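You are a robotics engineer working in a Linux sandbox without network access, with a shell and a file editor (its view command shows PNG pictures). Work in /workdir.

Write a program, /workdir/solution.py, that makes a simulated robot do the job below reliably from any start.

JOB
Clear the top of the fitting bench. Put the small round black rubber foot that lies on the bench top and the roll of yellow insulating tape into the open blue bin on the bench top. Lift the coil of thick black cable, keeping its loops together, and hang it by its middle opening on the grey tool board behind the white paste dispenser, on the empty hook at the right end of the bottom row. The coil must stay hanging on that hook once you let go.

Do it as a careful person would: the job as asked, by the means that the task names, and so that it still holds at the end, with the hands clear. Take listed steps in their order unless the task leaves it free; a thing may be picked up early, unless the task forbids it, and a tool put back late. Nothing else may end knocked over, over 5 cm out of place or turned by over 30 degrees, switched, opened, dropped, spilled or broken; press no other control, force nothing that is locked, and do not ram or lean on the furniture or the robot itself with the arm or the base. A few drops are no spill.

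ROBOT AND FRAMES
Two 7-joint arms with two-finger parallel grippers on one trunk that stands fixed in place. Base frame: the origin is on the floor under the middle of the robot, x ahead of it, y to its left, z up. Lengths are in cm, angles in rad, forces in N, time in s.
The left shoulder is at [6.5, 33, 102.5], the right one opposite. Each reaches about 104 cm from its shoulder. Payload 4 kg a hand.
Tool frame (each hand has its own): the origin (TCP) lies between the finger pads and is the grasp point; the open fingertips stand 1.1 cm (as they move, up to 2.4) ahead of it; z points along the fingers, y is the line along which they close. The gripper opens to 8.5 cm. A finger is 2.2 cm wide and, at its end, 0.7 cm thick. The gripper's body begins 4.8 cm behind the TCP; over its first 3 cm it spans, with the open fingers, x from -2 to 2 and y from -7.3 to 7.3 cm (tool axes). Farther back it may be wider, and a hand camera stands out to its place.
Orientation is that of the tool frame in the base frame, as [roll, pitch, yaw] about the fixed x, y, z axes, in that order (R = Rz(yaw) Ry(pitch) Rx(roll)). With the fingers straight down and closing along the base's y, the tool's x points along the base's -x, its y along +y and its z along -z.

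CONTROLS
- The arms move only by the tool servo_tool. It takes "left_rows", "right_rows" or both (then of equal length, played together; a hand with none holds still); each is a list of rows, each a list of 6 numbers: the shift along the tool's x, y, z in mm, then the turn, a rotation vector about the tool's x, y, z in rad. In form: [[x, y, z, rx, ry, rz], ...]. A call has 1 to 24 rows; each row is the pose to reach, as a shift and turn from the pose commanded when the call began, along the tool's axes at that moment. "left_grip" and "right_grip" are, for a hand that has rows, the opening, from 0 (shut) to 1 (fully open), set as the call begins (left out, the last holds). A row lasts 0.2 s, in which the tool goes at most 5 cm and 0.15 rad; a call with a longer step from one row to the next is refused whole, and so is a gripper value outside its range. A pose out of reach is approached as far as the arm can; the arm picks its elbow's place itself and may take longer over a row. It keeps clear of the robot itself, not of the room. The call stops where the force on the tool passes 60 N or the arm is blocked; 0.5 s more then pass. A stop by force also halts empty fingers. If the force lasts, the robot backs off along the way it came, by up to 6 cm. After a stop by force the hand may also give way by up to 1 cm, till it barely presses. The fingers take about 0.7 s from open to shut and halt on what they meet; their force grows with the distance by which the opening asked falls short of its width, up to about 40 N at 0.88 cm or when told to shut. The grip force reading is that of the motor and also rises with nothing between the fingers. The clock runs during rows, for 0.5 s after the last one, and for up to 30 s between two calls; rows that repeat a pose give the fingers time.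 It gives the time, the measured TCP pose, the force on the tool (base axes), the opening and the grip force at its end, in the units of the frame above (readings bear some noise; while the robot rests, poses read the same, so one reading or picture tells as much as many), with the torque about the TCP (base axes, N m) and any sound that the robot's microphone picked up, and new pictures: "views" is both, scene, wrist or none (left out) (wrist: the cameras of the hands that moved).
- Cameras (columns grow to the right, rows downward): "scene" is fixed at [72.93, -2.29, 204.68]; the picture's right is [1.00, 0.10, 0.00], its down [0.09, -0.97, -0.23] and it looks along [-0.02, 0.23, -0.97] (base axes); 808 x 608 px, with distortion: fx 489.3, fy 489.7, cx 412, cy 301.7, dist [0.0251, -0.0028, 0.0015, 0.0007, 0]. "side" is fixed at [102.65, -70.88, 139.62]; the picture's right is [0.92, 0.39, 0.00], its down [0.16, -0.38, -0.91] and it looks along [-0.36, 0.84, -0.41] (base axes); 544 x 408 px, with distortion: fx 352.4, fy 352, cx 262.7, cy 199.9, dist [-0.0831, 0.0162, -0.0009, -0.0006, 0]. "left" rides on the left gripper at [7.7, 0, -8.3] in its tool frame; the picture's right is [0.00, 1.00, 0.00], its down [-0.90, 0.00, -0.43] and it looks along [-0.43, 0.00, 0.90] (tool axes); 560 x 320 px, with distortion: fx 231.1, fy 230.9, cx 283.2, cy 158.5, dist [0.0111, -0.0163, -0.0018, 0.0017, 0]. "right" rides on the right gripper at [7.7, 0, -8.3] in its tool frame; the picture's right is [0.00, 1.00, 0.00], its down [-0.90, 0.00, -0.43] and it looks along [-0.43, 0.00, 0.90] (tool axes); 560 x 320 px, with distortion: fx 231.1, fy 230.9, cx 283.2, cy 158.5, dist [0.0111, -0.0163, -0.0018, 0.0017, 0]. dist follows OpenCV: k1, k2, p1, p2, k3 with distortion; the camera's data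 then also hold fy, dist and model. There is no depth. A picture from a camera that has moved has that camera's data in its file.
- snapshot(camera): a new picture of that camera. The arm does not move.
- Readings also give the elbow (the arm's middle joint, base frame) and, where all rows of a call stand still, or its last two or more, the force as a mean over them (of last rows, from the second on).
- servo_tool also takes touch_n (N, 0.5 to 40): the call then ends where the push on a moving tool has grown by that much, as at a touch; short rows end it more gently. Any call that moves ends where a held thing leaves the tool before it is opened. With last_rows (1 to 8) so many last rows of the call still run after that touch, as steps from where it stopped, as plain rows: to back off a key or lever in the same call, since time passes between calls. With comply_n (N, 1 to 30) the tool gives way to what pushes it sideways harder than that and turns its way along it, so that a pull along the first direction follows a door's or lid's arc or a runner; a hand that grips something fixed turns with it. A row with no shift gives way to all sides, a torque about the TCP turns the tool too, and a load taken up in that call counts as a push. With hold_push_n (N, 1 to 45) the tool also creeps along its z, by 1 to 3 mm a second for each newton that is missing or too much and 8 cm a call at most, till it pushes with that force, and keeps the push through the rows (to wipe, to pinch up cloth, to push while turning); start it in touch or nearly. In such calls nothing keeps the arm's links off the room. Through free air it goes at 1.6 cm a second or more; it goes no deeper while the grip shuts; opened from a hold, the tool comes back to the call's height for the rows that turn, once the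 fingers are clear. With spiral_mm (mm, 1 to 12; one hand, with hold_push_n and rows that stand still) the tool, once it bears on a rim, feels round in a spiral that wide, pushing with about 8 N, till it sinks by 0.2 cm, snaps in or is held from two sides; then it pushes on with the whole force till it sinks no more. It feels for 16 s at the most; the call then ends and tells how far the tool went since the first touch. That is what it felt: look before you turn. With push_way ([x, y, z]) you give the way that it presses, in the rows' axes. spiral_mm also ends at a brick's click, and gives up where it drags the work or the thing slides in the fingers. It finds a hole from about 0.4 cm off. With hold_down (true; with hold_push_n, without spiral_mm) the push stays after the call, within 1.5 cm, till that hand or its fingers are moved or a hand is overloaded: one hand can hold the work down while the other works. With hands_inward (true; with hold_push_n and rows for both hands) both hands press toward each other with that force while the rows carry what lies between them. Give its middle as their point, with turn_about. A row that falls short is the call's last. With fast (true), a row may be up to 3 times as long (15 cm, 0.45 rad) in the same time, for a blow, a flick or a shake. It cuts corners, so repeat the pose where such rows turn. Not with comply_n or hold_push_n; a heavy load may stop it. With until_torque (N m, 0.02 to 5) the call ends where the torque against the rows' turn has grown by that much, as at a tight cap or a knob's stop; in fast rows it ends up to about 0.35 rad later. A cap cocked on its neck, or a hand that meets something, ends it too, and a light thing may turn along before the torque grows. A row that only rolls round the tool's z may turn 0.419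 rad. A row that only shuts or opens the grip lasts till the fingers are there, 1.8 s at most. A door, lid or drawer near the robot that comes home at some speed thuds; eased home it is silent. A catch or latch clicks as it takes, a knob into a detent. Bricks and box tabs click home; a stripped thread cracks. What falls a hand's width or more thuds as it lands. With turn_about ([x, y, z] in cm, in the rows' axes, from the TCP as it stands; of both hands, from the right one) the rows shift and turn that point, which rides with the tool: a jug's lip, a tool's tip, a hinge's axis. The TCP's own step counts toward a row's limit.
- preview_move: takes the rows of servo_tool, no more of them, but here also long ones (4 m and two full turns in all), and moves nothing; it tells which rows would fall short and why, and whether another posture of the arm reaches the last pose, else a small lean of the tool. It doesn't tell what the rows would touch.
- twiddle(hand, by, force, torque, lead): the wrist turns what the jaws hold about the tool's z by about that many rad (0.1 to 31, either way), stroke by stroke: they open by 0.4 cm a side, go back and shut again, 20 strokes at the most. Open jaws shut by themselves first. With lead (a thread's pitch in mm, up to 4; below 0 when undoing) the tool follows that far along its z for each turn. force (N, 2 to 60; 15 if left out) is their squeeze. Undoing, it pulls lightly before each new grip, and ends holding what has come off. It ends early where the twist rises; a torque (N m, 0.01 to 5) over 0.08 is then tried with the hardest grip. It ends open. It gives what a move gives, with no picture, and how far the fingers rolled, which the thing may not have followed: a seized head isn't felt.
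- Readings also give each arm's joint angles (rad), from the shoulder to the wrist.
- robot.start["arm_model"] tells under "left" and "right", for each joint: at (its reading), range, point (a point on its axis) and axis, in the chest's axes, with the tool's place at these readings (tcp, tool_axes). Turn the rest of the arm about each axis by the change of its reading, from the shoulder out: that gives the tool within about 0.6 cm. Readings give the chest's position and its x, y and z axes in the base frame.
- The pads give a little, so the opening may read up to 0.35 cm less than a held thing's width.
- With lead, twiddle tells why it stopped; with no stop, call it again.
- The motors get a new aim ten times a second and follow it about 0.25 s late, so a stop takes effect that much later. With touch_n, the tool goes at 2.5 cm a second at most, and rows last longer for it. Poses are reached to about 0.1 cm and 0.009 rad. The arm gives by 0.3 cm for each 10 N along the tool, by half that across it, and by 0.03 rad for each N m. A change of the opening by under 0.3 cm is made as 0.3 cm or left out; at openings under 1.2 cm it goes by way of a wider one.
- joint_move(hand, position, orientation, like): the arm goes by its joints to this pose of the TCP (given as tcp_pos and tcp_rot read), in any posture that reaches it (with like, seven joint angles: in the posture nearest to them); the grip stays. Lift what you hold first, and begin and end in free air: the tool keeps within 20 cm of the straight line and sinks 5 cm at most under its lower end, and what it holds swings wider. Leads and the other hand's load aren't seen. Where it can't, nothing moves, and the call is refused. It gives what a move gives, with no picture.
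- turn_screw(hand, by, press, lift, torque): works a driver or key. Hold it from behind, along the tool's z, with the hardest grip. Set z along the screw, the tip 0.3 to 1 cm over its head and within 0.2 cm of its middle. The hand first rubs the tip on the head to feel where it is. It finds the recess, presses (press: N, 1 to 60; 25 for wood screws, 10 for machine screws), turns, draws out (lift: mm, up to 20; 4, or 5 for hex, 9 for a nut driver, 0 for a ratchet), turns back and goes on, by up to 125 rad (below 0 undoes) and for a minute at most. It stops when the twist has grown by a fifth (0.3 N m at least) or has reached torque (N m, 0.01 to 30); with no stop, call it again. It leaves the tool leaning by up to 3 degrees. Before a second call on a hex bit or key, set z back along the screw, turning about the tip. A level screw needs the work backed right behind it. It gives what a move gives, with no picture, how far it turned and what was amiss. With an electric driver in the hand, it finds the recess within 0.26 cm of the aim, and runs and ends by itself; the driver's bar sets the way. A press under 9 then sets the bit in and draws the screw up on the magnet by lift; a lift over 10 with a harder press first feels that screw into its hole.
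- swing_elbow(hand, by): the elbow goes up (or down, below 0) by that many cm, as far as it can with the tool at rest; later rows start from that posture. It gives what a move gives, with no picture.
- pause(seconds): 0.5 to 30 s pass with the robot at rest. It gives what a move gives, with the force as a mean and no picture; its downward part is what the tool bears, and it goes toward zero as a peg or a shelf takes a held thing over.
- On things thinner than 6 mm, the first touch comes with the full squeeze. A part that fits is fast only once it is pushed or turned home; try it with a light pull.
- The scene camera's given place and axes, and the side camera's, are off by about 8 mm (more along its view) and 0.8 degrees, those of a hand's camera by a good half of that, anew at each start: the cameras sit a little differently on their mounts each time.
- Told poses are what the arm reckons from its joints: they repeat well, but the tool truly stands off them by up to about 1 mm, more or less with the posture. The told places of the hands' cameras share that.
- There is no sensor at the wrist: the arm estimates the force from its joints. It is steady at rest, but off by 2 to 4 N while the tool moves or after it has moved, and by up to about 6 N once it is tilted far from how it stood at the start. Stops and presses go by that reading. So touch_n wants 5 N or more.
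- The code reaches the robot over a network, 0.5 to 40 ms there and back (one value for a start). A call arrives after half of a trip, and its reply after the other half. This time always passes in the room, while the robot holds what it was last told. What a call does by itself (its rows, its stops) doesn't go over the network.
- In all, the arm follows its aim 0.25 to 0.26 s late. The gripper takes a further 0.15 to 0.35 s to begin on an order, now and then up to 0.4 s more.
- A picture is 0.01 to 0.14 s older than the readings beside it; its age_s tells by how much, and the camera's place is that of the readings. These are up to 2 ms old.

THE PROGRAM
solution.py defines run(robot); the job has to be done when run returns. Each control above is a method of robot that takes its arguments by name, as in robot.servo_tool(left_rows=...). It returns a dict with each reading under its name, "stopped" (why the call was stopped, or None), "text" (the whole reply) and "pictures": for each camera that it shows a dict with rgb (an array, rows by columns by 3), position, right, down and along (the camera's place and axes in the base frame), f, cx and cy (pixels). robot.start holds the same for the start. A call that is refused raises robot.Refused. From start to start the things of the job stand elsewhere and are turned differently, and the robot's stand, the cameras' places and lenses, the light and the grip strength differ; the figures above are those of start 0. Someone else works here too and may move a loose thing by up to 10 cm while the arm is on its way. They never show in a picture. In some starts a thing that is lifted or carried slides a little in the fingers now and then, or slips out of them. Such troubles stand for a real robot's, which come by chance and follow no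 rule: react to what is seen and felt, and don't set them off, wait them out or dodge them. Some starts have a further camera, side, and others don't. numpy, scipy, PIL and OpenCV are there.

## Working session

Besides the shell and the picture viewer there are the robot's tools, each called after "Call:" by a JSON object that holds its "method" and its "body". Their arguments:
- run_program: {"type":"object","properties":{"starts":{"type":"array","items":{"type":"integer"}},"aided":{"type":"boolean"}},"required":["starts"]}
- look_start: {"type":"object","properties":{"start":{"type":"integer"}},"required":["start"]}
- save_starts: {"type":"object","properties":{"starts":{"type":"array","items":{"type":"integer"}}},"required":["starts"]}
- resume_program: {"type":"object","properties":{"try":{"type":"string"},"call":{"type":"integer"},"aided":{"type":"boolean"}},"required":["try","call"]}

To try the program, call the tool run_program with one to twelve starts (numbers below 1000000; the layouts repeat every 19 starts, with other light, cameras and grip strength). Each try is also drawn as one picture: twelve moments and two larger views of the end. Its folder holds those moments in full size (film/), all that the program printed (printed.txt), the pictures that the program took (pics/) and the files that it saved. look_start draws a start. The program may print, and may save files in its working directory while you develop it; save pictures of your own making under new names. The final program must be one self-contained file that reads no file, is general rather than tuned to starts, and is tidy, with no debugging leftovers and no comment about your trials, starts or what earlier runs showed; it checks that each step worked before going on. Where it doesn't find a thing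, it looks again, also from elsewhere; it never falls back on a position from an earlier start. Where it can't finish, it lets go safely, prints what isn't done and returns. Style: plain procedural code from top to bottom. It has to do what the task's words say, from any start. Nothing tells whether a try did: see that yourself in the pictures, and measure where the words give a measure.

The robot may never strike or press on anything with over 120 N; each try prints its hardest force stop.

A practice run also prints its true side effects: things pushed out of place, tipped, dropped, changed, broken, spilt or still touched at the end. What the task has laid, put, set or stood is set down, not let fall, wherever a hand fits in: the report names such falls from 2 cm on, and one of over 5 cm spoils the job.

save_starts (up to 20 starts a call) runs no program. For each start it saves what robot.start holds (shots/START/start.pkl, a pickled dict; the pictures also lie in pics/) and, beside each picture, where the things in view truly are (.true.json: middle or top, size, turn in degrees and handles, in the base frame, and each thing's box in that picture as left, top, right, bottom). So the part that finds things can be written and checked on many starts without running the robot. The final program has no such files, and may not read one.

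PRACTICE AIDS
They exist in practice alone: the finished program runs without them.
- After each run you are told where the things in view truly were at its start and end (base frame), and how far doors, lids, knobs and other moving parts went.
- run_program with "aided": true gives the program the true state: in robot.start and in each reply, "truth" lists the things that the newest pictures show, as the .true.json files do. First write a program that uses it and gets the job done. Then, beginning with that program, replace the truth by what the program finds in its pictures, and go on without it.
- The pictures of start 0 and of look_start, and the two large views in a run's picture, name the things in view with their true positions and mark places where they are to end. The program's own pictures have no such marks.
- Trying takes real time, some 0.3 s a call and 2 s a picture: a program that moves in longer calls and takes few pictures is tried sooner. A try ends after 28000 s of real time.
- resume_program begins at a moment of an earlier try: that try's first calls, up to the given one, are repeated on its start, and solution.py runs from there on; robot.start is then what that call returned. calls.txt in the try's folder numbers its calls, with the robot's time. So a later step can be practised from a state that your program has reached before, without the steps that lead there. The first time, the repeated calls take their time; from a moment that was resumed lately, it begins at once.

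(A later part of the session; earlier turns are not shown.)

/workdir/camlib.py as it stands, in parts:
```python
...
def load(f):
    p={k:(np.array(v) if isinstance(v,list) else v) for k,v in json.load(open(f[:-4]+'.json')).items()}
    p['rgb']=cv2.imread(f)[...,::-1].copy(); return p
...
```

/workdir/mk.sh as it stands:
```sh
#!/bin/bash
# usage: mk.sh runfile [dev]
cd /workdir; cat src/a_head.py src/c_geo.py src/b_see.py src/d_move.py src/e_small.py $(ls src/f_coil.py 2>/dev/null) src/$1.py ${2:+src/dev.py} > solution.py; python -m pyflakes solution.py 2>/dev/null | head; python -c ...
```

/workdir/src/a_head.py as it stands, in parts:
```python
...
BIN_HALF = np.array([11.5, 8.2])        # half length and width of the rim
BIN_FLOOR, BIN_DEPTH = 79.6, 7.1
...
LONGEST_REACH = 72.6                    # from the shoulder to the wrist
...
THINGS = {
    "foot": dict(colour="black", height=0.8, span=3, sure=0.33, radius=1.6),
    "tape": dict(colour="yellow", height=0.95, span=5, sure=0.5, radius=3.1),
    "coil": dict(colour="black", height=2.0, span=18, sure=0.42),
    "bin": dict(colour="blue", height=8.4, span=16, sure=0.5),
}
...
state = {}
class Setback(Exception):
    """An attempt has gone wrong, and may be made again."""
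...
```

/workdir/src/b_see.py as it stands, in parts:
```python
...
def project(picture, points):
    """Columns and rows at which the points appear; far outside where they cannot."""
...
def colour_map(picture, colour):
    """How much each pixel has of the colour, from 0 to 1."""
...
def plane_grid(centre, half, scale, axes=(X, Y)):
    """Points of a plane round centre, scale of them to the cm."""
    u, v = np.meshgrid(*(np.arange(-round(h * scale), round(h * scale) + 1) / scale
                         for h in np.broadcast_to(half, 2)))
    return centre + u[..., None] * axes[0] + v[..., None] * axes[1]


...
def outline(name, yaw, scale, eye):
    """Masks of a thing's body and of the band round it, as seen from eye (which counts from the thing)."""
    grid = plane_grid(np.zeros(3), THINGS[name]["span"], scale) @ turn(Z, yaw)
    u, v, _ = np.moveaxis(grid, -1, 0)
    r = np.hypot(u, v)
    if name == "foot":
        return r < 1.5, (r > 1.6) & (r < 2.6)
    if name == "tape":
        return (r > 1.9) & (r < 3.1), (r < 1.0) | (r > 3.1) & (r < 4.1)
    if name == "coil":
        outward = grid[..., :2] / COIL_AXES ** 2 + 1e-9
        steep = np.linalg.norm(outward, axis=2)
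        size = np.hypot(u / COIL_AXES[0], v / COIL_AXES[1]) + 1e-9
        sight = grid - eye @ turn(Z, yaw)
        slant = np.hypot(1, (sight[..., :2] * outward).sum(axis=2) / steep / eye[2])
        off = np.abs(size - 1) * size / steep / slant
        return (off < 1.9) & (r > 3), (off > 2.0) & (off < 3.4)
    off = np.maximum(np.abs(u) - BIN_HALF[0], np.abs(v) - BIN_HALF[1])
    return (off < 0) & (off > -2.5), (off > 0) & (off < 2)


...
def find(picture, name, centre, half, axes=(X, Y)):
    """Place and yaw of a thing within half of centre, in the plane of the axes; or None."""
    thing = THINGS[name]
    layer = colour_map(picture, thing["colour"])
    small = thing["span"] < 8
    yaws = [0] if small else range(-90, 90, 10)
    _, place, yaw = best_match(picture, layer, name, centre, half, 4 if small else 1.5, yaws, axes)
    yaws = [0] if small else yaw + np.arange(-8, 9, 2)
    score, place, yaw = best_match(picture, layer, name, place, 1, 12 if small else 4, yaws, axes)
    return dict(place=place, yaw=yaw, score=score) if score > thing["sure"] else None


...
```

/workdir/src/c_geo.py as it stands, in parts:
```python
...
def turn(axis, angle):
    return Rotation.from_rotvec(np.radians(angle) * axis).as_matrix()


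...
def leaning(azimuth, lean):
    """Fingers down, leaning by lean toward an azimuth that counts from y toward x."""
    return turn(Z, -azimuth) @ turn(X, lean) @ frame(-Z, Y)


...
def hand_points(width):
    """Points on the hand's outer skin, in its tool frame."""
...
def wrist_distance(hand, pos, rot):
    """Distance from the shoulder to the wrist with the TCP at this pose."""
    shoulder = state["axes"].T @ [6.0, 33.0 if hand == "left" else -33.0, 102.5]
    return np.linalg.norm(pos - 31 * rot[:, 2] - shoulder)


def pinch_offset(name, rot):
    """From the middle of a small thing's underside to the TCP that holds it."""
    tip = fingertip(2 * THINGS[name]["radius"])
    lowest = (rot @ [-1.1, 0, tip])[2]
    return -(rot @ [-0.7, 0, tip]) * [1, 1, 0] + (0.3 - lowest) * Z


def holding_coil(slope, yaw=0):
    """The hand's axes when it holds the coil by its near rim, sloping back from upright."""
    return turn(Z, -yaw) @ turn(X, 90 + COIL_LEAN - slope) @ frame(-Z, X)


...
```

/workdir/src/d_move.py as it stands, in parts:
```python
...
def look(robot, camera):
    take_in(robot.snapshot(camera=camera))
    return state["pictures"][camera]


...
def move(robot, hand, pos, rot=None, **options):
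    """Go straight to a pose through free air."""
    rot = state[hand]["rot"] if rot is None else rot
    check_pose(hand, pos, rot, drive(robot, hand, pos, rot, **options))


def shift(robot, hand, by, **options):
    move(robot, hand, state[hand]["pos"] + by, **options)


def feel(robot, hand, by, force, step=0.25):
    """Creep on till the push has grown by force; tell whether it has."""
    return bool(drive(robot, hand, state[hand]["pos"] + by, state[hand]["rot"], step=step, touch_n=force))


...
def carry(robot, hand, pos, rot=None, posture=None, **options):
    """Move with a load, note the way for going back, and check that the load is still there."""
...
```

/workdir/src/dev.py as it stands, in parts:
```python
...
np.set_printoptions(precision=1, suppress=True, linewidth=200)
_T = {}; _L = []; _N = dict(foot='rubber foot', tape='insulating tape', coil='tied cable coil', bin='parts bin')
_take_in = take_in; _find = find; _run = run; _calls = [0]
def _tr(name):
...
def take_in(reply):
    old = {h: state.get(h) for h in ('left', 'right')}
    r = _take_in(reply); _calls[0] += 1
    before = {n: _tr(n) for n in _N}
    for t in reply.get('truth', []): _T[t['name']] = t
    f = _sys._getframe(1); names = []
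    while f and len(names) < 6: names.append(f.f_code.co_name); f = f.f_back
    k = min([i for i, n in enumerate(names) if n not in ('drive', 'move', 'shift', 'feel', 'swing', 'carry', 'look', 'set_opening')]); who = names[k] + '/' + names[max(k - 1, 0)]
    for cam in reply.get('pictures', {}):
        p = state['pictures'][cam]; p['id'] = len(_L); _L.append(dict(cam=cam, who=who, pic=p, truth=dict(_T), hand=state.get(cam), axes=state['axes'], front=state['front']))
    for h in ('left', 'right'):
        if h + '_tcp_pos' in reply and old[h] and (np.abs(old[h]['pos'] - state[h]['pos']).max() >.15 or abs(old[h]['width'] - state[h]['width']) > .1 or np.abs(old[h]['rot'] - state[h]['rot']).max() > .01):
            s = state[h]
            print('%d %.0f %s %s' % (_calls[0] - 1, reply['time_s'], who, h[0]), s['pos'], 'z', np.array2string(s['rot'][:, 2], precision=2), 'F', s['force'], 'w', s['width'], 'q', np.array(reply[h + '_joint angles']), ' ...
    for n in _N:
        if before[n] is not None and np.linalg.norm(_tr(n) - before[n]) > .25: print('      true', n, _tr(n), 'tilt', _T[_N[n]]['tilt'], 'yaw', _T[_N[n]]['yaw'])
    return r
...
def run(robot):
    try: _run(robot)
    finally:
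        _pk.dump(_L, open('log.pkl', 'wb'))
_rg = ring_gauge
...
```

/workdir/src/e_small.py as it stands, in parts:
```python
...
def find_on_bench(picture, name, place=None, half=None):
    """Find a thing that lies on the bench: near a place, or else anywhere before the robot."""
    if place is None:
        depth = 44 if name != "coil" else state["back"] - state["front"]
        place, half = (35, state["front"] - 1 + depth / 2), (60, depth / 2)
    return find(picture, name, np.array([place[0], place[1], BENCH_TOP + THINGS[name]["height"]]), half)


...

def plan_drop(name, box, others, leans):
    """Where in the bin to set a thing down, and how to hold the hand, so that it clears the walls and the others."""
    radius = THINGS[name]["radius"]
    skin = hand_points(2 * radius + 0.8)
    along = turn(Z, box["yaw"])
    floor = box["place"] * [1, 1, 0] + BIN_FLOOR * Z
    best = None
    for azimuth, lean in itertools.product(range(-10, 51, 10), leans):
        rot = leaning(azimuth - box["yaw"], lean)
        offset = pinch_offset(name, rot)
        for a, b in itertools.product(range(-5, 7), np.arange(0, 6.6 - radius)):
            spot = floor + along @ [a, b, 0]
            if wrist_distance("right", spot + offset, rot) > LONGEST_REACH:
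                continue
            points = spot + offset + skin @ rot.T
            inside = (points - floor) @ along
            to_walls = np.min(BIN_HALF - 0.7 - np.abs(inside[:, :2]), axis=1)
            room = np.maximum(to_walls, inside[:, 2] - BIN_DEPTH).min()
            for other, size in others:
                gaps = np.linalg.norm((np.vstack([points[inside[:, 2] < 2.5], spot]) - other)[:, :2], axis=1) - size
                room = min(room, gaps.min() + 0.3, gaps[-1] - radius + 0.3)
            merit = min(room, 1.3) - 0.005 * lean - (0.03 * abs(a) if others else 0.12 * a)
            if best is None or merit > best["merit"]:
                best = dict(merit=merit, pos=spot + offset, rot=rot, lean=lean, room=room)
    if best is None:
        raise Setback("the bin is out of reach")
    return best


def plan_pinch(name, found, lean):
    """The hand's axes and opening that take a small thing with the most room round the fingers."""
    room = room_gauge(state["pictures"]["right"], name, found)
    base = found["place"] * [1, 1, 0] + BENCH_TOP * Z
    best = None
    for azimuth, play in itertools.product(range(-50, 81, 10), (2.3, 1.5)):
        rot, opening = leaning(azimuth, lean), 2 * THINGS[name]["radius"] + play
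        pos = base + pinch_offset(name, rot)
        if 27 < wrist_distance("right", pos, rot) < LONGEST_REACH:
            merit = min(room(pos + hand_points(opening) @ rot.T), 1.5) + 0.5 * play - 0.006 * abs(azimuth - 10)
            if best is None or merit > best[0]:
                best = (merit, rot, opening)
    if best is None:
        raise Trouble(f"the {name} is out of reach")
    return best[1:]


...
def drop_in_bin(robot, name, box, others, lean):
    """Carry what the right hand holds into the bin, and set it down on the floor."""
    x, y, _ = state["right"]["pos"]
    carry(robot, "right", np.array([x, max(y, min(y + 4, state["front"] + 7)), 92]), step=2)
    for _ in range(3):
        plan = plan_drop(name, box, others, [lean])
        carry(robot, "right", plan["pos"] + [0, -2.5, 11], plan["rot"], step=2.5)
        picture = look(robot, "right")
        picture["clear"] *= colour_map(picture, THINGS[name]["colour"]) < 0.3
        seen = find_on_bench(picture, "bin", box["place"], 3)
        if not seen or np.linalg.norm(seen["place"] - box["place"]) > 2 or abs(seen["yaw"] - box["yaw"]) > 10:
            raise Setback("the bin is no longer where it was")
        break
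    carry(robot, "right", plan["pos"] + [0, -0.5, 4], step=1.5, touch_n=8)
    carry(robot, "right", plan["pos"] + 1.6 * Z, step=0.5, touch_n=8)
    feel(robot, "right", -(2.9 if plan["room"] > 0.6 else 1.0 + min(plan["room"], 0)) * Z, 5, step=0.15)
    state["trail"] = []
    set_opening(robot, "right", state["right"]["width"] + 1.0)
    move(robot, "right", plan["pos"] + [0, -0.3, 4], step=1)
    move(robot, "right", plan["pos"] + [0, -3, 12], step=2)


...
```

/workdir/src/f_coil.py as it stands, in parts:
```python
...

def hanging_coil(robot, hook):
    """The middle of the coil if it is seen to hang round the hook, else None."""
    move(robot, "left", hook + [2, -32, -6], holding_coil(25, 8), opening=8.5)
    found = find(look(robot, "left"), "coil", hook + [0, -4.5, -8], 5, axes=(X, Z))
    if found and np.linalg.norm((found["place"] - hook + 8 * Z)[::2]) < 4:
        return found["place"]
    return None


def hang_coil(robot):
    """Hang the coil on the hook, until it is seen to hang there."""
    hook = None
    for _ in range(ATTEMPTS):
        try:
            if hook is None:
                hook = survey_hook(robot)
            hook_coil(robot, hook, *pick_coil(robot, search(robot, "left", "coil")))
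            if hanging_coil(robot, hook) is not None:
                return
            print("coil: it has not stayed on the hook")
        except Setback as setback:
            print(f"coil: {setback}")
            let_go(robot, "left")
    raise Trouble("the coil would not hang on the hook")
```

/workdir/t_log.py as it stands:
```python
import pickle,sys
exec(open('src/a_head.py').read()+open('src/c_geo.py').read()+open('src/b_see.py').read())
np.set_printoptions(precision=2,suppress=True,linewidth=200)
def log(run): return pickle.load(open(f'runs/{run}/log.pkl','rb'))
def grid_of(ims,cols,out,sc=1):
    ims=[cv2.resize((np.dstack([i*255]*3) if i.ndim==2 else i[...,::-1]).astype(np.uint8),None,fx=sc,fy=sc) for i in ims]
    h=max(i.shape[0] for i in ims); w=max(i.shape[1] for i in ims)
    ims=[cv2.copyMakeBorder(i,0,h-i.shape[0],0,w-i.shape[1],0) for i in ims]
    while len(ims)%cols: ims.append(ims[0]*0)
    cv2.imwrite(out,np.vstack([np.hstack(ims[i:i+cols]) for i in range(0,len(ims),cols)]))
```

```bash
cd /workdir && cat > /tmp/a.py <<'E'
exec(open('t_log.py').read())
ims=[]
for run,i in (('023_start0',8),('023_start0',22),('023_start6',10)):
    e=log(run)[i]; p=e['pic']; t=e['truth']['parts bin']; c=e['axes'].T@t['centre']; print(t)
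    f=find(p,'bin',np.array([c[0],c[1],86.4]),5)
    g=plane_grid(f['place'],(18,14),12); im=cv2.remap(p['rgb'],project(p,g),None,1)[::-1].copy()
    px=lambda q:(int((q[0]-f['place'][0]+18)*12),int((14-(q[1]-f['place'][1]))*12))
    cs=[f['place']+turn(Z,f['yaw'])@[a*11.5,b*8.2,0] for a,b in((1,1),(1,-1),(-1,-1),(-1,1))]
    cv2.polylines(im,[np.array([px(q) for q in cs])],True,(255,0,0),1); cv2.circle(im,px(c),3,(255,255,0),-1); cv2.circle(im,px(f['place']),3,(255,0,0),-1)
    ims.append(im)
grid_of(ims,3,'v/a.png')
E
python /tmp/a.py
```

```text
{'name': 'parts bin', 'centre': [95.6, -9.1, 82.8], 'size': [16.0, 24.0, 7.5], 'yaw': 45.0, 'tilt': 5, 'foot_top_z': [78.0, 87.6]}
{'name': 'parts bin', 'centre': [95.2, -9.1, 82.9], 'size': [16.0, 24.0, 7.5], 'yaw': 51.0, 'tilt': 5, 'foot_top_z': [78.0, 87.7]}
{'name': 'parts bin', 'centre': [84.8, 1.8, 82.9], 'size': [16.0, 24.0, 7.5], 'yaw': 45.0, 'tilt': 5, 'foot_top_z': [78.0, 87.7]}
```

View /workdir/v/a.png

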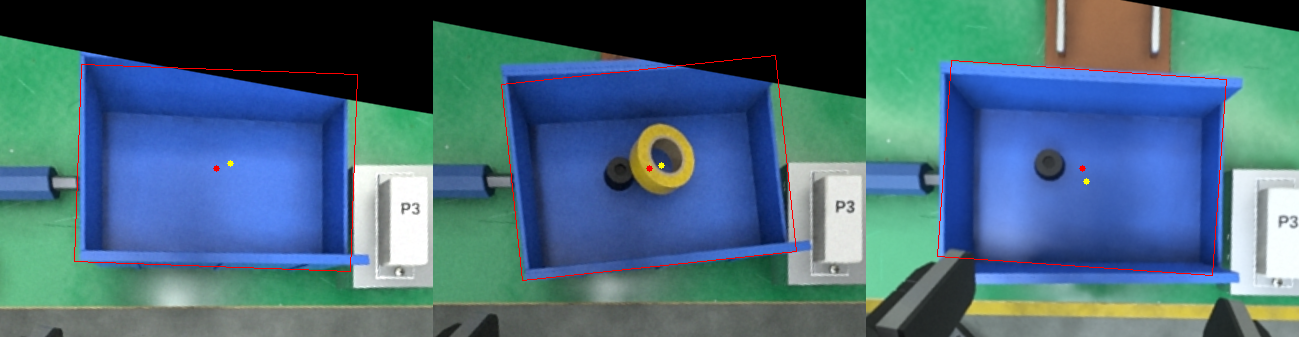

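```bash
cd /workdir && cat > /tmp/b.py <<'E'
exec(open('t_log.py').read())
import glob,json
cases=[]
for run in ('018_start1','023_start0','023_start6'):
    for i,e in enumerate(log(run)):
        t=e['truth'].get('rubber foot')
        if t is None or e['cam'] not in('right',) : continue
        if run=='023_start6' and i>11: continue
        c=e['axes'].T@t['centre']; px=project(e['pic'],c)
        h,w=e['pic']['rgb'].shape[:2]
        if c[2]<81.3 and 20<px[0]<w-20 and 20<px[1]<h-20 and (c[2]>79.5)==(c[0]>52): cases.append((run[-1]+'/'+str(i)+e['cam'][0],e['pic'],c))
for s in range(0,19):
    d=pickle.load(open(f'shots/{s}/start.pkl','rb')); p=d['pictures']['scene']
    th={t['name']:t for t in json.load(open(f'shots/{s}/pics/000_scene.true.json'))['things']}
    cases.append(('S%d'%s,p,np.array(th['rubber foot']['centre'])))
print(th['rubber foot'])
for label,p,c in cases:
    out='%-8s d%4.0f'%(label,np.linalg.norm(p['position']-c))
    for hgt,r1,r2 in ((0,1.5,1.6),(0,1.45,1.85),(.3,1.45,1.8)):
        def outline(name,yaw,scale,eye):
            g=plane_grid(np.zeros(3),3,scale); r=np.hypot(g[...,0],g[...,1])
            return (r<r1),(r>r2)&(r<r2+1)
        THINGS['foot']['sure']=-1
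        f=find(p,'foot',c+hgt*Z,3)
        # best rival
        lay=colour_map(p,'black'); 
        out+=' | %.2f %5.1f %5.1f'%(f['score'],*(f['place']-c)[:2])
    print(out)
E
python /tmp/b.py
```

```text
{'name': 'rubber foot', 'centre': [60.3, 14.8, 78.8], 'size': [3.2, 3.2, 1.6], 'yaw': 60.0, 'tilt': 0, 'foot_top_z': [78.0, 79.6], 'box': [412, 405, 427, 420]}
1/1r     d  72 | 0.62   0.2  -1.1 | 0.82   0.4  -1.0 | 0.80   0.4  -1.4
1/5r     d  36 | 0.65  -0.2   0.2 | 0.68  -0.2   0.2 | 0.67   0.0   0.2
1/6r     d  33 | 0.82  -0.1   0.1 | 0.88  -0.1   0.1 | 0.87   0.0   0.1
1/7r     d  21 | 0.80   0.0   0.2 | 0.84   0.0   0.2 | 0.82   0.0   0.2
1/8r     d  16 | 0.60   0.0   0.1 | 0.62   0.1   0.1 | 0.60   0.0   0.1
1/9r     d  13 | 0.46   0.1   0.1 | 0.44   0.2   0.0 | 0.42   0.2   0.0
1/12r    d  13 | 0.75   0.4   0.2 | 0.81   0.4   0.3 | 0.79   0.4   0.3
1/13r    d  33 | 0.69   0.0   0.1 | 0.73   0.0   0.1 | 0.71   0.0  -0.1
1/14r    d  33 | 0.69  -0.1   0.1 | 0.73   0.0   0.1 | 0.71   0.0  -0.1
1/15r    d  51 | 0.00  -4.0  -4.0 | 0.00  -4.0  -4.0 | 0.00  -4.0  -4.0
1/19r    d  26 | 0.36   0.5  -2.3 | 0.41   0.6  -2.2 | 0.40   0.7  -2.2
1/20r    d  17 | 0.04  -0.4   1.3 | 0.04  -0.4   1.3 | 0.04  -0.1   1.2
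1/21r    d  15 | 0.00   2.2   1.8 | 0.00   0.9   1.2 | 0.00  -0.4   1.2
1/22r    d  33 | 0.70  -0.1   0.1 | 0.74   0.0   0.1 | 0.73   0.0  -0.1
0/1r     d  66 | 0.77   0.6  -0.1 | 0.82   0.6  -0.1 | 0.81   0.5  -0.3
0/4r     d  49 | 0.56  -1.1   0.0 | 0.79  -0.9   0.0 | 0.77  -0.6  -0.1
0/5r     d  34 | 0.85  -0.3   0.0 | 0.89  -0.3   0.1 | 0.88  -0.3   0.0
0/6r     d  21 | 0.95  -0.2   0.0 | 0.98  -0.2   0.0 | 0.97  -0.2   0.0
0/7r     d  18 | 0.86  -0.5   0.2 | 0.94  -0.4   0.1 | 0.94  -0.3   0.0
0/9r     d  35 | 0.87  -0.5   0.2 | 0.94  -0.5   0.1 | 0.93  -0.4   0.0
0/10r    d  33 | 0.88  -0.3   0.0 | 0.91  -0.3   0.1 | 0.91  -0.3   0.0
0/11r    d  21 | 0.93  -0.2   0.0 | 0.97  -0.2   0.0 | 0.97  -0.2   0.0
0/12r    d  16 | 0.77  -0.2   0.0 | 0.79  -0.2   0.0 | 0.79  -0.2   0.0
0/13r    d  13 | 0.65  -0.3   0.0 | 0.68  -0.5   0.1 | 0.67  -0.5   0.1
0/15r    d  34 | 0.77  -0.3   0.4 | 0.82  -0.3   0.4 | 0.80  -0.3   0.2
0/16r    d  34 | 0.77  -0.3   0.4 | 0.82  -0.4   0.4 | 0.80  -0.4   0.2
0/17r    d  42 | 0.69   0.3   0.6 | 0.73   0.3   0.6 | 0.71   0.1   0.4
0/21r    d  24 | 0.07   1.8   2.9 | 0.14   2.3   3.7 | 0.12   2.3   3.6
0/22r    d  34 | 0.72  -0.2   0.4 | 0.77  -0.2   0.4 | 0.75  -0.2   0.2
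6/1r     d  71 | 0.51  -1.8   1.7 | 0.70  -1.7   1.2 | 0.68  -1.5   0.9
6/4r     d  46 | 0.64  -0.2   0.2 | 0.82  -0.3   0.1 | 0.80  -0.1   0.2
6/5r     d  33 | 0.91   0.3   0.2 | 0.93   0.3   0.2 | 0.93   0.3   0.2
6/6r     d  21 | 0.84   0.2  -0.1 | 0.91   0.2  -0.2 | 0.90   0.2  -0.1
6/7r     d  16 | 0.86   0.2  -0.2 | 0.92   0.2  -0.2 | 0.91   0.2  -0.2
6/8r     d  13 | 0.80   0.2  -0.2 | 0.83   0.2  -0.2 | 0.83   0.2  -0.2
6/10r    d  32 | 0.79   0.2   0.6 | 0.83   0.2   0.6 | 0.82   0.2   0.6
6/11r    d  32 | 0.79   0.2   0.6 | 0.83   0.2   0.6 | 0.82   0.2   0.6
S0       d 127 | 0.80  -0.9  -0.8 | 0.86  -1.0  -0.8 | 0.86  -0.9  -0.8
S1       d 134 | 0.78   0.0   0.1 | 0.82   0.0   0.1 | 0.81   0.0   0.1
S2       d 138 | 0.61  -1.1   1.8 | 0.60  -1.1   1.8 | 0.61  -1.1   1.8
S3       d 125 | 0.56  -0.4   1.4 | 0.59  -0.4   1.4 | 0.59  -0.4   1.4
S4       d 128 | 0.46  -0.2  -1.0 | 0.48  -0.2  -0.9 | 0.48  -0.2  -0.9
S5       d 136 | 0.69  -0.3   2.5 | 0.72  -0.3   2.5 | 0.72  -0.4   2.5
S6       d 139 | 0.66  -0.4  -0.7 | 0.67  -0.4  -0.7 | 0.67  -0.3  -0.8
S7       d 136 | 0.76  -1.3   1.1 | 0.80  -1.4   1.1 | 0.80  -1.4   1.1
S8       d 135 | 0.76  -0.2   1.2 | 0.79  -0.2   1.2 | 0.79  -0.2   1.1
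S9       d 132 | 0.83   0.1  -1.4 | 0.87   0.1  -1.4 | 0.88   0.1  -1.4
S10      d 136 | 0.76   1.2   0.5 | 0.76   1.2   0.6 | 0.77   1.2   0.5
S11      d 137 | 0.82   0.2  -0.8 | 0.85   0.2  -0.8 | 0.85   0.2  -0.8
S12      d 125 | 0.79   1.0   1.1 | 0.87   1.0   1.0 | 0.86   1.0   0.9
S13      d 135 | 0.71  -1.8   0.4 | 0.74  -1.8   0.4 | 0.74  -1.8   0.3
S14      d 128 | 0.76  -0.2  -1.7 | 0.79  -0.1  -1.6 | 0.79  -0.2  -1.6
S15      d 133 | 0.76  -1.2   1.9 | 0.82  -1.2   1.9 | 0.82  -1.2   1.8
S16      d 136 | 0.87   1.1  -0.7 | 0.94   1.1  -0.7 | 0.94   1.1  -0.8
S17      d 137 | 0.78   0.1   0.2 | 0.83   0.1   0.2 | 0.83   0.1   0.2
S18      d 134 | 0.82   0.2   1.1 | 0.90   0.2   1.2 | 0.89   0.2   1.1
```

```bash
cd /workdir && cat > /tmp/a.py <<'E'
exec(open('t_log.py').read())
L=log('018_start1')
ims=[]
for i in (5,9):
    p=L[i]['pic']; ims+= [p['rgb'], colour_map(p,'black')*p['clear']+0.2*(1-p['clear'])]
p=pickle.load(open(f'shots/4/start.pkl','rb'))['pictures']['scene']
import json
b=[t for t in json.load(open(f'shots/4/pics/000_scene.true.json'))['things'] if t['name']=='rubber foot'][0]['box']
s=np.s_[b[1]-30:b[1]+50,b[0]-60:b[0]+80]
ims+=[cv2.resize(p['rgb'][s],None,fx=4,fy=4),cv2.resize(colour_map(p,'black')[s],None,fx=4,fy=4)]
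grid_of(ims,2,'v/a.png')
E
python /tmp/a.py
```

```text
(no output)
```

View /workdir/v/a.png

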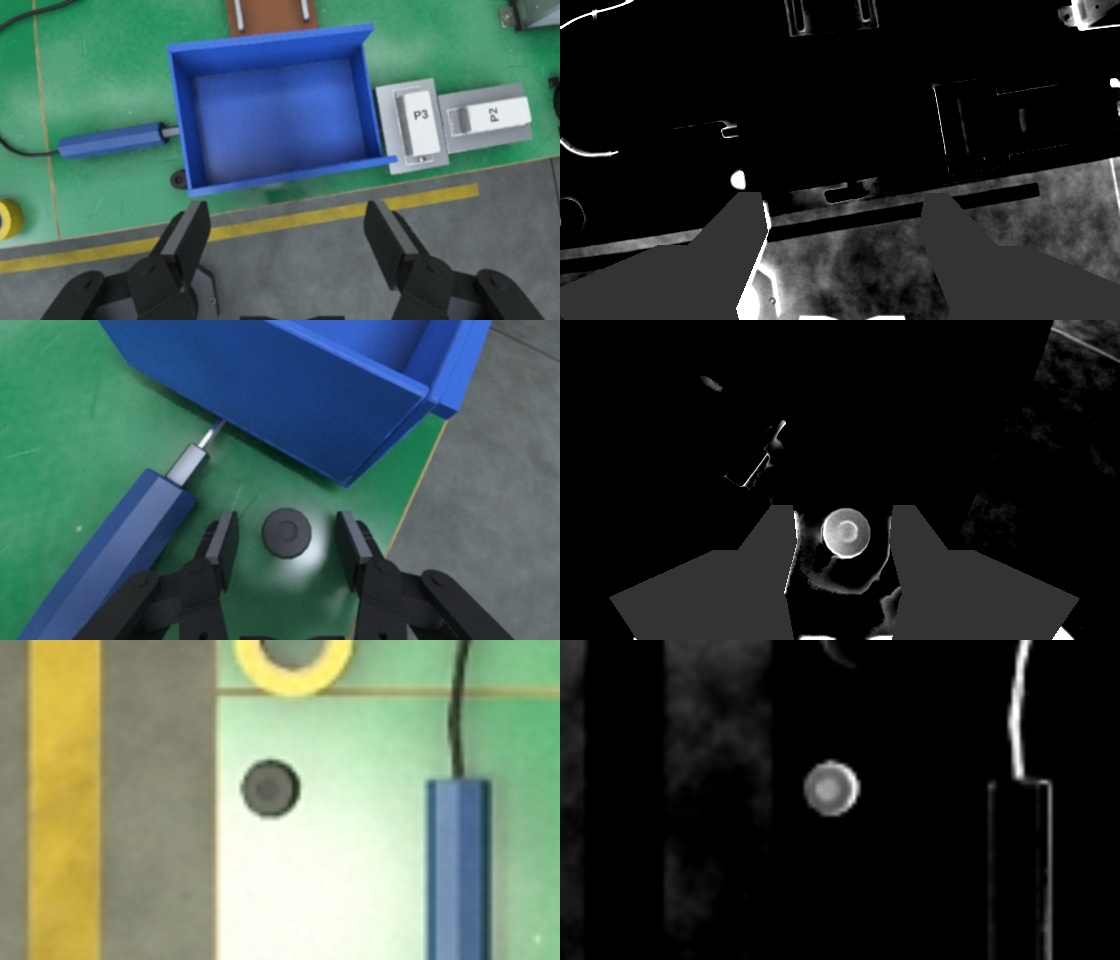

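```bash
cd /workdir && python - <<'E'
import re
def sub(f,a,b):
    s=open(f).read(); assert s.count(a)==1,(f,a,s.count(a)); open(f,'w').write(s.replace(a,b))
sub('src/a_head.py','height=0.95, span=5, sure=0.5','height=1.7, span=5, sure=0.55')
sub('src/b_see.py','return r < 1.5, (r > 1.6) & (r < 2.6)','return r < 1.45, (r > 1.8) & (r < 2.8)')
sub('src/b_see.py','return (r > 1.9) & (r < 3.1), (r < 1.0) | (r > 3.1) & (r < 4.1)','return (r > 2.1) & (r < 3.1), (r < 1.0) | (r > 3.35) & (r < 4.35)')
sub('src/b_see.py','''    """Place and yaw of a thing within half of centre, in the plane of the axes; or None."""''','''    """Place and yaw of a thing within half of centre, in the plane of the axes; or None.

    A thing that lies just where it is expected needs less proof.
    """''')
sub('src/b_see.py','''    return dict(place=place, yaw=yaw, score=score) if score > thing["sure"] else None''','''    needed = thing["sure"] * (0.65 if np.linalg.norm(place - centre) < 1 else 1)
    return dict(place=place, yaw=yaw, score=score) if score > needed else None''')
s=open('src/e_small.py').read()
a=s.index('def plan_drop'); b=s.index('def plan_pinch')
s=s[:a]+'''def plan_drop(name, box, others, leans):
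    """Where in the bin to set a thing down, and how to hold the hand, so that it clears the walls and the others.

    The first thing goes to the left, which leaves the middle for the second.
    """
    radius = THINGS[name]["radius"]
    skin = hand_points(2 * radius + 0.8)
    along = turn(Z, box["yaw"])
    floor = box["place"] * [1, 1, 0] + BIN_FLOOR * Z
    spots = list(itertools.product(range(-5, 7), np.arange(-0.5, 6.7 - radius))) if others else [(-4, 0), (-4, 1)]
    best = None
    for azimuth, lean in itertools.product(range(-10, 51, 10), leans):
        rot = leaning(azimuth - box["yaw"], lean)
        offset = pinch_offset(name, rot)
        for a, b in spots:
            spot = floor + along @ [a, b, 0]
            if wrist_distance("right", spot + offset, rot) > LONGEST_REACH:
                continue
            points = spot + offset + skin @ rot.T
            inside = (points - floor) @ along
            to_walls = np.min(BIN_HALF - 0.7 - np.abs(inside[:, :2]), axis=1)
            room = np.maximum(to_walls, inside[:, 2] - BIN_DEPTH).min()
            merit = min(room, 1.3) - 0.005 * lean - 0.03 * abs(a)
            for other, size in others:
                fingers = np.linalg.norm((points[inside[:, 2] < 2.5] - other)[:, :2], axis=1).min()
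                merit -= 2 * max(1.2 + size - min(fingers + 0.5, np.linalg.norm((spot - other)[:2]) - radius), 0)
            if best is None or merit > best["merit"]:
                best = dict(merit=merit, pos=spot + offset, rot=rot, lean=lean, room=room)
    if best is None:
        raise Setback("the bin is out of reach")
    return best


'''+s[b:]
a=s.index('    for _ in range(3):\n        plan = plan_drop'); b=s.index('    carry(robot, "right", plan["pos"] + [0, -0.5, 4]')
s=s[:a]+'''    plan = plan_drop(name, box, others, [lean])
    carry(robot, "right", plan["pos"] + [0, -2.5, 11], plan["rot"], step=2.5)
    picture = look(robot, "right")
    picture["clear"] *= colour_map(picture, THINGS[name]["colour"]) < 0.3
    seen = find_on_bench(picture, "bin", box["place"], 3)
    if not seen or np.linalg.norm(seen["place"] - box["place"]) > 2.5 or abs(seen["yaw"] - box["yaw"]) > 12:
        raise Setback("the bin is no longer where it was")
'''+s[b:]
open('src/e_small.py','w').write(s)
sub('src/f_coil.py','''def hang_coil(robot):''','''def seat_coil(robot, hook):
    """Push the hanging coil's top rim well behind the prongs' tips, with the fingers shut."""
    move(robot, "left", hook + [-0.3, -13, 3], holding_coil(20, 8), step=2, opening=0)
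    feel(robot, "left", 7.8 * Y, 15, step=0.2)
    print("   seat", state["left"]["pos"] - hook)
    shift(robot, "left", -6 * Y, step=0.5)


def hang_coil(robot):''')
sub('src/f_coil.py','''            if hanging_coil(robot, hook) is not None:
                return
''','''            if coil_hangs(robot, hook):
                seat_coil(robot, hook)
                if coil_hangs(robot, hook):
                    return
''')
s=open('src/f_coil.py').read()
a=s.index('def hanging_coil'); b=s.index('def seat_coil')
s=s[:a]+'''def coil_hangs(robot, hook):
    """Whether the coil is seen to hang round the hook."""
    move(robot, "left", hook + [2, -32, -6], holding_coil(25, 8), opening=8.5)
    found = find(look(robot, "left"), "coil", hook + [0, -4.5, -8], 5, axes=(X, Z))
    return bool(found) and np.linalg.norm((found["place"] - hook + 8 * Z)[::2]) < 4


'''+s[b:]
open('src/f_coil.py','w').write(s)
sub('src/dev.py',"    for h in ('left', 'right'):\n        if h + '_tcp_pos'","    if 'left_joint angles' in reply: _Q.append((_calls[0] - 1, who, reply['left_joint angles'], reply['right_joint angles']))\n    for h in ('left', 'right'):\n        if h + '_tcp_pos'")
sub('src/dev.py',"_T = {}; _L = [];","_Q = []; _T = {}; _L = [];")
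sub('src/dev.py',"        _pk.dump(_L, open('log.pkl', 'wb'))","        _pk.dump(_L, open('log.pkl', 'wb')); _pk.dump((_Q, robot.start['arm_model'], state['axes']), open('q.pkl', 'wb'))")
# keep the harness's chatter in a file of its own
s=open('src/dev.py').read()
s=s.replace("_take_in = take_in;","import builtins as _b; _f = open('trace.txt', 'w')\ndef print(*a):\n    _b.print(*a, file=_f, flush=True)\n    if not str(a[0])[:1].isdigit() and not str(a[0]).startswith('   ') or str(a[0]).startswith('   seat'): _b.print(*a)\n_take_in = take_in;")
open('src/dev.py','w').write(s)
E
./mk.sh z_main dev; rm -f trace.txt; cat kin.py | head -50
```

```text
import pickle,numpy as np
from scipy.spatial.transform import Rotation as Rot
from scipy.optimize import least_squares
D=pickle.load(open('/workdir/shots/0/start.pkl','rb'))
M=D['arm_model']; CH=np.array([0,0,102.48])
N=np.array([1,1,0])/2**.5; T=np.array([1,-1,0])/2**.5; Z=np.array([0,0,1.])
def B(n,t,z): return n*N+t*T+z*Z
def nt(p): p=np.array(p); return np.round([p@N,p@T,p[2]],2)
def fk(hand,q,pts=False):
    m=M[hand]; R=np.eye(3); p=np.zeros(3); P=[]
    for i in range(7):
        a=np.array(m['axis'][i]); a=a/np.linalg.norm(a); c=np.array(m['point'][i])
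        P.append(R@c+p+CH)
        Ri=Rot.from_rotvec(a*(q[i]-m['at'][i])).as_matrix()
        p=R@(c-Ri@c)+p; R=R@Ri
    tcp=R@np.array(m['tcp'])+p+CH; Rt=R@np.array(m['tool_axes']).T
    return (tcp,Rt,P) if pts else (tcp,Rt)
def frame(z,x):
    z=np.array(z,float); z/=np.linalg.norm(z); x=np.array(x,float); x=x-z*(x@z); x/=np.linalg.norm(x)
    return np.column_stack([x,np.cross(z,x),z])
def ik(hand,p,R,q0,w=0.02):
    rg=np.array(M[hand]['range']); q0=np.array(q0,float)
    def f(q):
        a,b=fk(hand,q); return np.r_[a-p,30*Rot.from_matrix(R.T@b).as_rotvec(),w*(q-q0)]
    r=least_squares(f,np.clip(q0,rg[:,0]+1e-3,rg[:,1]-1e-3),bounds=(rg[:,0],rg[:,1]))
    return r.x,np.linalg.norm(r.fun[:6])
if __name__=='__main__':
    np.set_printoptions(precision=2,suppress=True)
    for h in ('left','right'):
        print(h,fk(h,np.zeros(7),True))
    # candidates
    for h,p,R,q0 in [
      ('left',B(60,0,115),frame(-Z,N),[0,0.3,0,1.3,0,1.5,0]),
      ('left',B(60,0,115),frame(-Z,N),[0,-0.3,0,1.3,0,1.5,0]),
      ('left',B(95,19,120),frame(N,Z),[0,0.7,0,1.3,0,0,0]),
      ('right',B(55,35,105),frame(-Z+.7*N,N),[0.6,0.5,0,1.,0,1.,0]),
      ('right',B(62,70,82),frame(-Z+.8*N+.3*T,N),[0.4,1.3,0,.3,0,1.,0]),
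      ]:
        q,e=ik(h,p,R,q0); print(h,q,e,[nt(x) for x in fk(h,q,True)[2][3:6:2]])
```

Call:
{"method": "run_program", "body": {"starts": [0,6,7,10], "aided": true}}

```text
start 0: the program ran to its end; ended at 254 s after 120 calls; force stops 0; side effects: none; picture: runs/024_start0/film.png
truly, at the start (base frame, cm): rubber foot middle [62.9, 13.0, 78.8], turned 26.0 degrees; parts bin middle [95.6, -9.1, 82.8], turned 45.0 degrees; insulating tape middle [70.1, 4.3, 78.9], turned 135.0 degrees; tied cable coil middle [51.2, 35.6, 81.2], turned 135.0 degrees; bottom right middle tool board hook top [98.2, 70.7, 117.7], turned -45.0 degrees; paste dispenser lever middle [57.2, 57.2, 116.5], turned to -0.0 degrees (shut 0.0, open 70.0); paste dispenser ram middle [52.7, 59.8, 100.0], slid to -0.0 (shut 0.0, open 6.0)
truly, at the end (base frame, cm): rubber foot middle [92.4, -4.8, 80.8], turned 32.0 degrees; parts bin middle [95.3, -9.1, 82.9], turned 42.0 degrees; insulating tape middle [96.2, -9.5, 80.4], turned 82.0 degrees; tied cable coil middle [95.2, 68.6, 110.5], turned 46.0 degrees; bottom right middle tool board hook top [98.2, 70.7, 117.7], turned -45.0 degrees; paste dispenser lever middle [57.2, 57.2, 116.5], turned to -0.0 degrees (shut 0.0, open 70.0); paste dispenser ram middle [52.7, 59.8, 100.0], slid to -0.0 (shut 0.0, open 6.0); driver cord middle [81.6, 27.7, 78.6]; electric screwdriver middle [79.0, 8.3, 79.8], turned -43.0 degrees; driver controller torque dial middle [97.1, 35.6, 82.0], turned to 0.0 degrees (shut 0.0, open 240.0)
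truly, parts that move: paste dispenser lever turns from 0 (shut) to 70 (open) degrees: -0 at the start, -0 to -0 on the way, -0 at the end; paste dispenser ram slides from 0 (shut) to 60 (open) mm: -0 at the start, -0 to -0 on the way, -0 at the end; screwdriver bit turns from 0 (shut) to 360 (open) degrees: 0 at the start, 0 to 0.3 on the way, 0.3 at the end; driver controller torque dial turns from 0 (shut) to 240 (open) degrees: 0 at the start, 0 to 0 on the way, 0 at the end; driver controller power switch turns from 0 (shut) to 60 (open) degrees: -0 at the start, -0 to -0 on the way, -0 at the end
foot: the bin is no longer where it was
   seat [-0.5 -6.3  2.9]
The foot and the tape lie in the bin, and the coil hangs.
END coil [ 18.8 115.8 110.5] 71

start 6: the program ran to its end; ended at 219 s after 97 calls; force stops 0; side effects: none; picture: runs/024_start6/film.png
truly, at the start (base frame, cm): rubber foot middle [56.4, 16.1, 78.8], turned -93.0 degrees; parts bin middle [85.0, 1.6, 82.8], turned 45.0 degrees; insulating tape middle [50.3, 29.2, 78.9], turned 50.0 degrees; tied cable coil middle [59.1, 56.9, 81.2], turned -140.0 degrees; bottom right middle tool board hook top [87.6, 81.3, 117.7], turned -45.0 degrees; paste dispenser lever middle [46.6, 67.8, 116.5], turned to -0.0 degrees (shut 0.0, open 70.0); paste dispenser ram middle [42.1, 70.4, 100.0], slid to -0.0 (shut 0.0, open 6.0)
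truly, at the end (base frame, cm): rubber foot middle [83.2, 6.6, 80.7], turned -79.0 degrees; parts bin middle [84.8, 1.8, 82.9], turned 46.0 degrees; insulating tape middle [88.5, 3.1, 80.3], turned -32.0 degrees; tied cable coil middle [85.9, 78.7, 110.3], turned -139.0 degrees; bottom right middle tool board hook top [87.6, 81.3, 117.7], turned -45.0 degrees; paste dispenser lever middle [46.6, 67.8, 116.5], turned to -0.0 degrees (shut 0.0, open 70.0); paste dispenser ram middle [42.1, 70.4, 100.0], slid to -0.0 (shut 0.0, open 6.0); driver cord middle [71.1, 38.4, 78.6]; electric screwdriver middle [68.5, 19.1, 79.8], turned -45.0 degrees; driver controller torque dial middle [86.5, 46.2, 82.0], turned to 0.0 degrees (shut 0.0, open 240.0)
truly, parts that move: paste dispenser lever turns from 0 (shut) to 70 (open) degrees: -0 at the start, -0 to -0 on the way, -0 at the end; paste dispenser ram slides from 0 (shut) to 60 (open) mm: -0 at the start, -0 to -0 on the way, -0 at the end; screwdriver bit turns from 0 (shut) to 360 (open) degrees: 0 at the start, 0 to 1.5 on the way, 1.2 at the end; driver controller torque dial turns from 0 (shut) to 240 (open) degrees: 0 at the start, 0 to 0 on the way, 0 at the end; driver controller power switch turns from 0 (shut) to 60 (open) degrees: -0 at the start, -0 to -0 on the way, -0 at the end
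   seat [-0.2 -8.1  2.9]
The foot and the tape lie in the bin, and the coil hangs.
END coil [  5.1 116.4 110.3] 75

start 7: the program ran to its end; ended at 614 s after 308 calls; force stops 0; side effects: s coil was dropped, not set down; picture: runs/024_start7/film.png
truly, at the start (base frame, cm): rubber foot middle [67.2, 4.1, 78.8], turned 46.0 degrees; parts bin middle [92.1, -5.5, 82.8], turned 45.0 degrees; insulating tape middle [63.9, 14.4, 78.9], turned 45.0 degrees; tied cable coil middle [42.8, 39.4, 81.2], turned 43.0 degrees; bottom right middle tool board hook top [94.7, 74.2, 117.7], turned -45.0 degrees; paste dispenser lever middle [53.7, 60.7, 116.5], turned to -0.0 degrees (shut 0.0, open 70.0); paste dispenser ram middle [49.2, 63.3, 100.0], slid to -0.0 (shut 0.0, open 6.0)
truly, at the end (base frame, cm): rubber foot middle [67.6, 15.2, 79.5], turned 35.0 degrees; parts bin middle [92.1, -5.5, 82.8], turned 45.0 degrees; insulating tape middle [88.0, -3.6, 80.8], turned 58.0 degrees; tied cable coil middle [92.8, 71.7, 110.3], turned 46.0 degrees; bottom right middle tool board hook top [94.7, 74.2, 117.7], turned -45.0 degrees; paste dispenser lever middle [53.7, 60.7, 116.5], turned to -0.0 degrees (shut 0.0, open 70.0); paste dispenser ram middle [49.2, 63.3, 100.0], slid to -0.0 (shut 0.0, open 6.0); driver cord middle [78.1, 31.4, 78.7]; electric screwdriver middle [75.7, 12.0, 79.8], turned -45.0 degrees; driver controller torque dial middle [93.6, 39.1, 82.0], turned to 0.0 degrees (shut 0.0, open 240.0)
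truly, parts that move: paste dispenser lever turns from 0 (shut) to 70 (open) degrees: -0 at the start, -0 to -0 on the way, -0 at the end; paste dispenser ram slides from 0 (shut) to 60 (open) mm: -0 at the start, -0 to -0 on the way, -0 at the end; screwdriver bit turns from 0 (shut) to 360 (open) degrees: 0 at the start, 0 to 0 on the way, 0 at the end; driver controller power switch turns from 0 (shut) to 60 (open) degrees: -0 at the start, -0 to -0 on the way, -0 at the end; driver controller torque dial turns from 0 (shut) to 240 (open) degrees: 0 at the start, 0 to 0 on the way, 0 at the end
foot: the foot is no longer where it was
foot: the bin is no longer where it was
foot: the fingers have missed the foot
foot: the fingers have missed the foot
foot: the foot is no longer where it was
foot: the bin is no longer where it was
foot: the foot is no longer where it was
foot: the fingers have missed the foot
foot: the fingers have missed the foot
foot: the foot is no longer where it was
tape: the right hand did not get where it should: stopped in row 5 (right hand): the held thing left the tool; the commanded pose is now the measured one
coil: the left hand did not get where it should: stopped in row 3 (left hand): the held thing left the tool; the commanded pose is now the measured one
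coil: the left hand did not get where it should: stopped in row 12 (left hand): the force on the tool changed by as much as was asked; the commanded pose now lies on the row's line, as far along as the tool got
coil: the left hand did not get where it should: stopped (left hand): the held thing left the tool; the commanded pose is now the measured one
coil: the left hand did not get where it should: stopped in row 17 (left hand): the held thing left the tool; the commanded pose is now the measured one
   seat [ 0.1 -7.8  3.1]
Not done: the foot would not go into the bin
END coil [ 14.9 116.3 110.3] 74

start 10: the program ran to its end; ended at 232 s after 110 calls; force stops 0; side effects: none; picture: runs/024_start10/film.png
truly, at the start (base frame, cm): rubber foot middle [48.6, 23.0, 78.8], turned -57.0 degrees; parts bin middle [88.6, -2.0, 82.8], turned 45.0 degrees; insulating tape middle [63.9, 12.2, 78.9], turned -128.0 degrees; tied cable coil middle [56.9, 48.6, 81.2], turned -137.0 degrees; bottom right middle tool board hook top [91.1, 77.8, 117.7], turned -45.0 degrees; paste dispenser lever middle [50.1, 64.3, 116.5], turned to -0.0 degrees (shut 0.0, open 70.0); paste dispenser ram middle [45.6, 66.8, 100.0], slid to -0.0 (shut 0.0, open 6.0)
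truly, at the end (base frame, cm): rubber foot middle [86.3, 2.3, 80.7], turned -50.0 degrees; parts bin middle [88.7, -1.7, 82.8], turned 46.0 degrees; insulating tape middle [91.8, -0.5, 80.3], turned -141.0 degrees; tied cable coil middle [89.0, 75.8, 110.3], turned -135.0 degrees; bottom right middle tool board hook top [91.1, 77.8, 117.7], turned -45.0 degrees; paste dispenser lever middle [50.1, 64.3, 116.5], turned to -0.0 degrees (shut 0.0, open 70.0); paste dispenser ram middle [45.6, 66.8, 100.0], slid to -0.0 (shut 0.0, open 6.0); driver cord middle [74.6, 34.9, 78.7]; electric screwdriver middle [72.0, 15.6, 79.8], turned -45.0 degrees; driver controller torque dial middle [90.1, 42.7, 82.0], turned to 0.0 degrees (shut 0.0, open 240.0)
truly, parts that move: paste dispenser lever turns from 0 (shut) to 70 (open) degrees: -0 at the start, -0 to -0 on the way, -0 at the end; paste dispenser ram slides from 0 (shut) to 60 (open) mm: -0 at the start, -0 to -0 on the way, -0 at the end; screwdriver bit turns from 0 (shut) to 360 (open) degrees: 0 at the start, 0 to 1 on the way, 1 at the end; driver controller torque dial turns from 0 (shut) to 240 (open) degrees: 0 at the start, 0 to 0 on the way, 0 at the end; driver controller power switch turns from 0 (shut) to 60 (open) degrees: -0 at the start, -0 to -0 on the way, -0 at the end
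foot: the foot is no longer where it was
   seat [ 0.2 -8.   3.2]
The foot and the tape lie in the bin, and the coil hangs.
END coil [  9.3 116.5 110.3] 75
```

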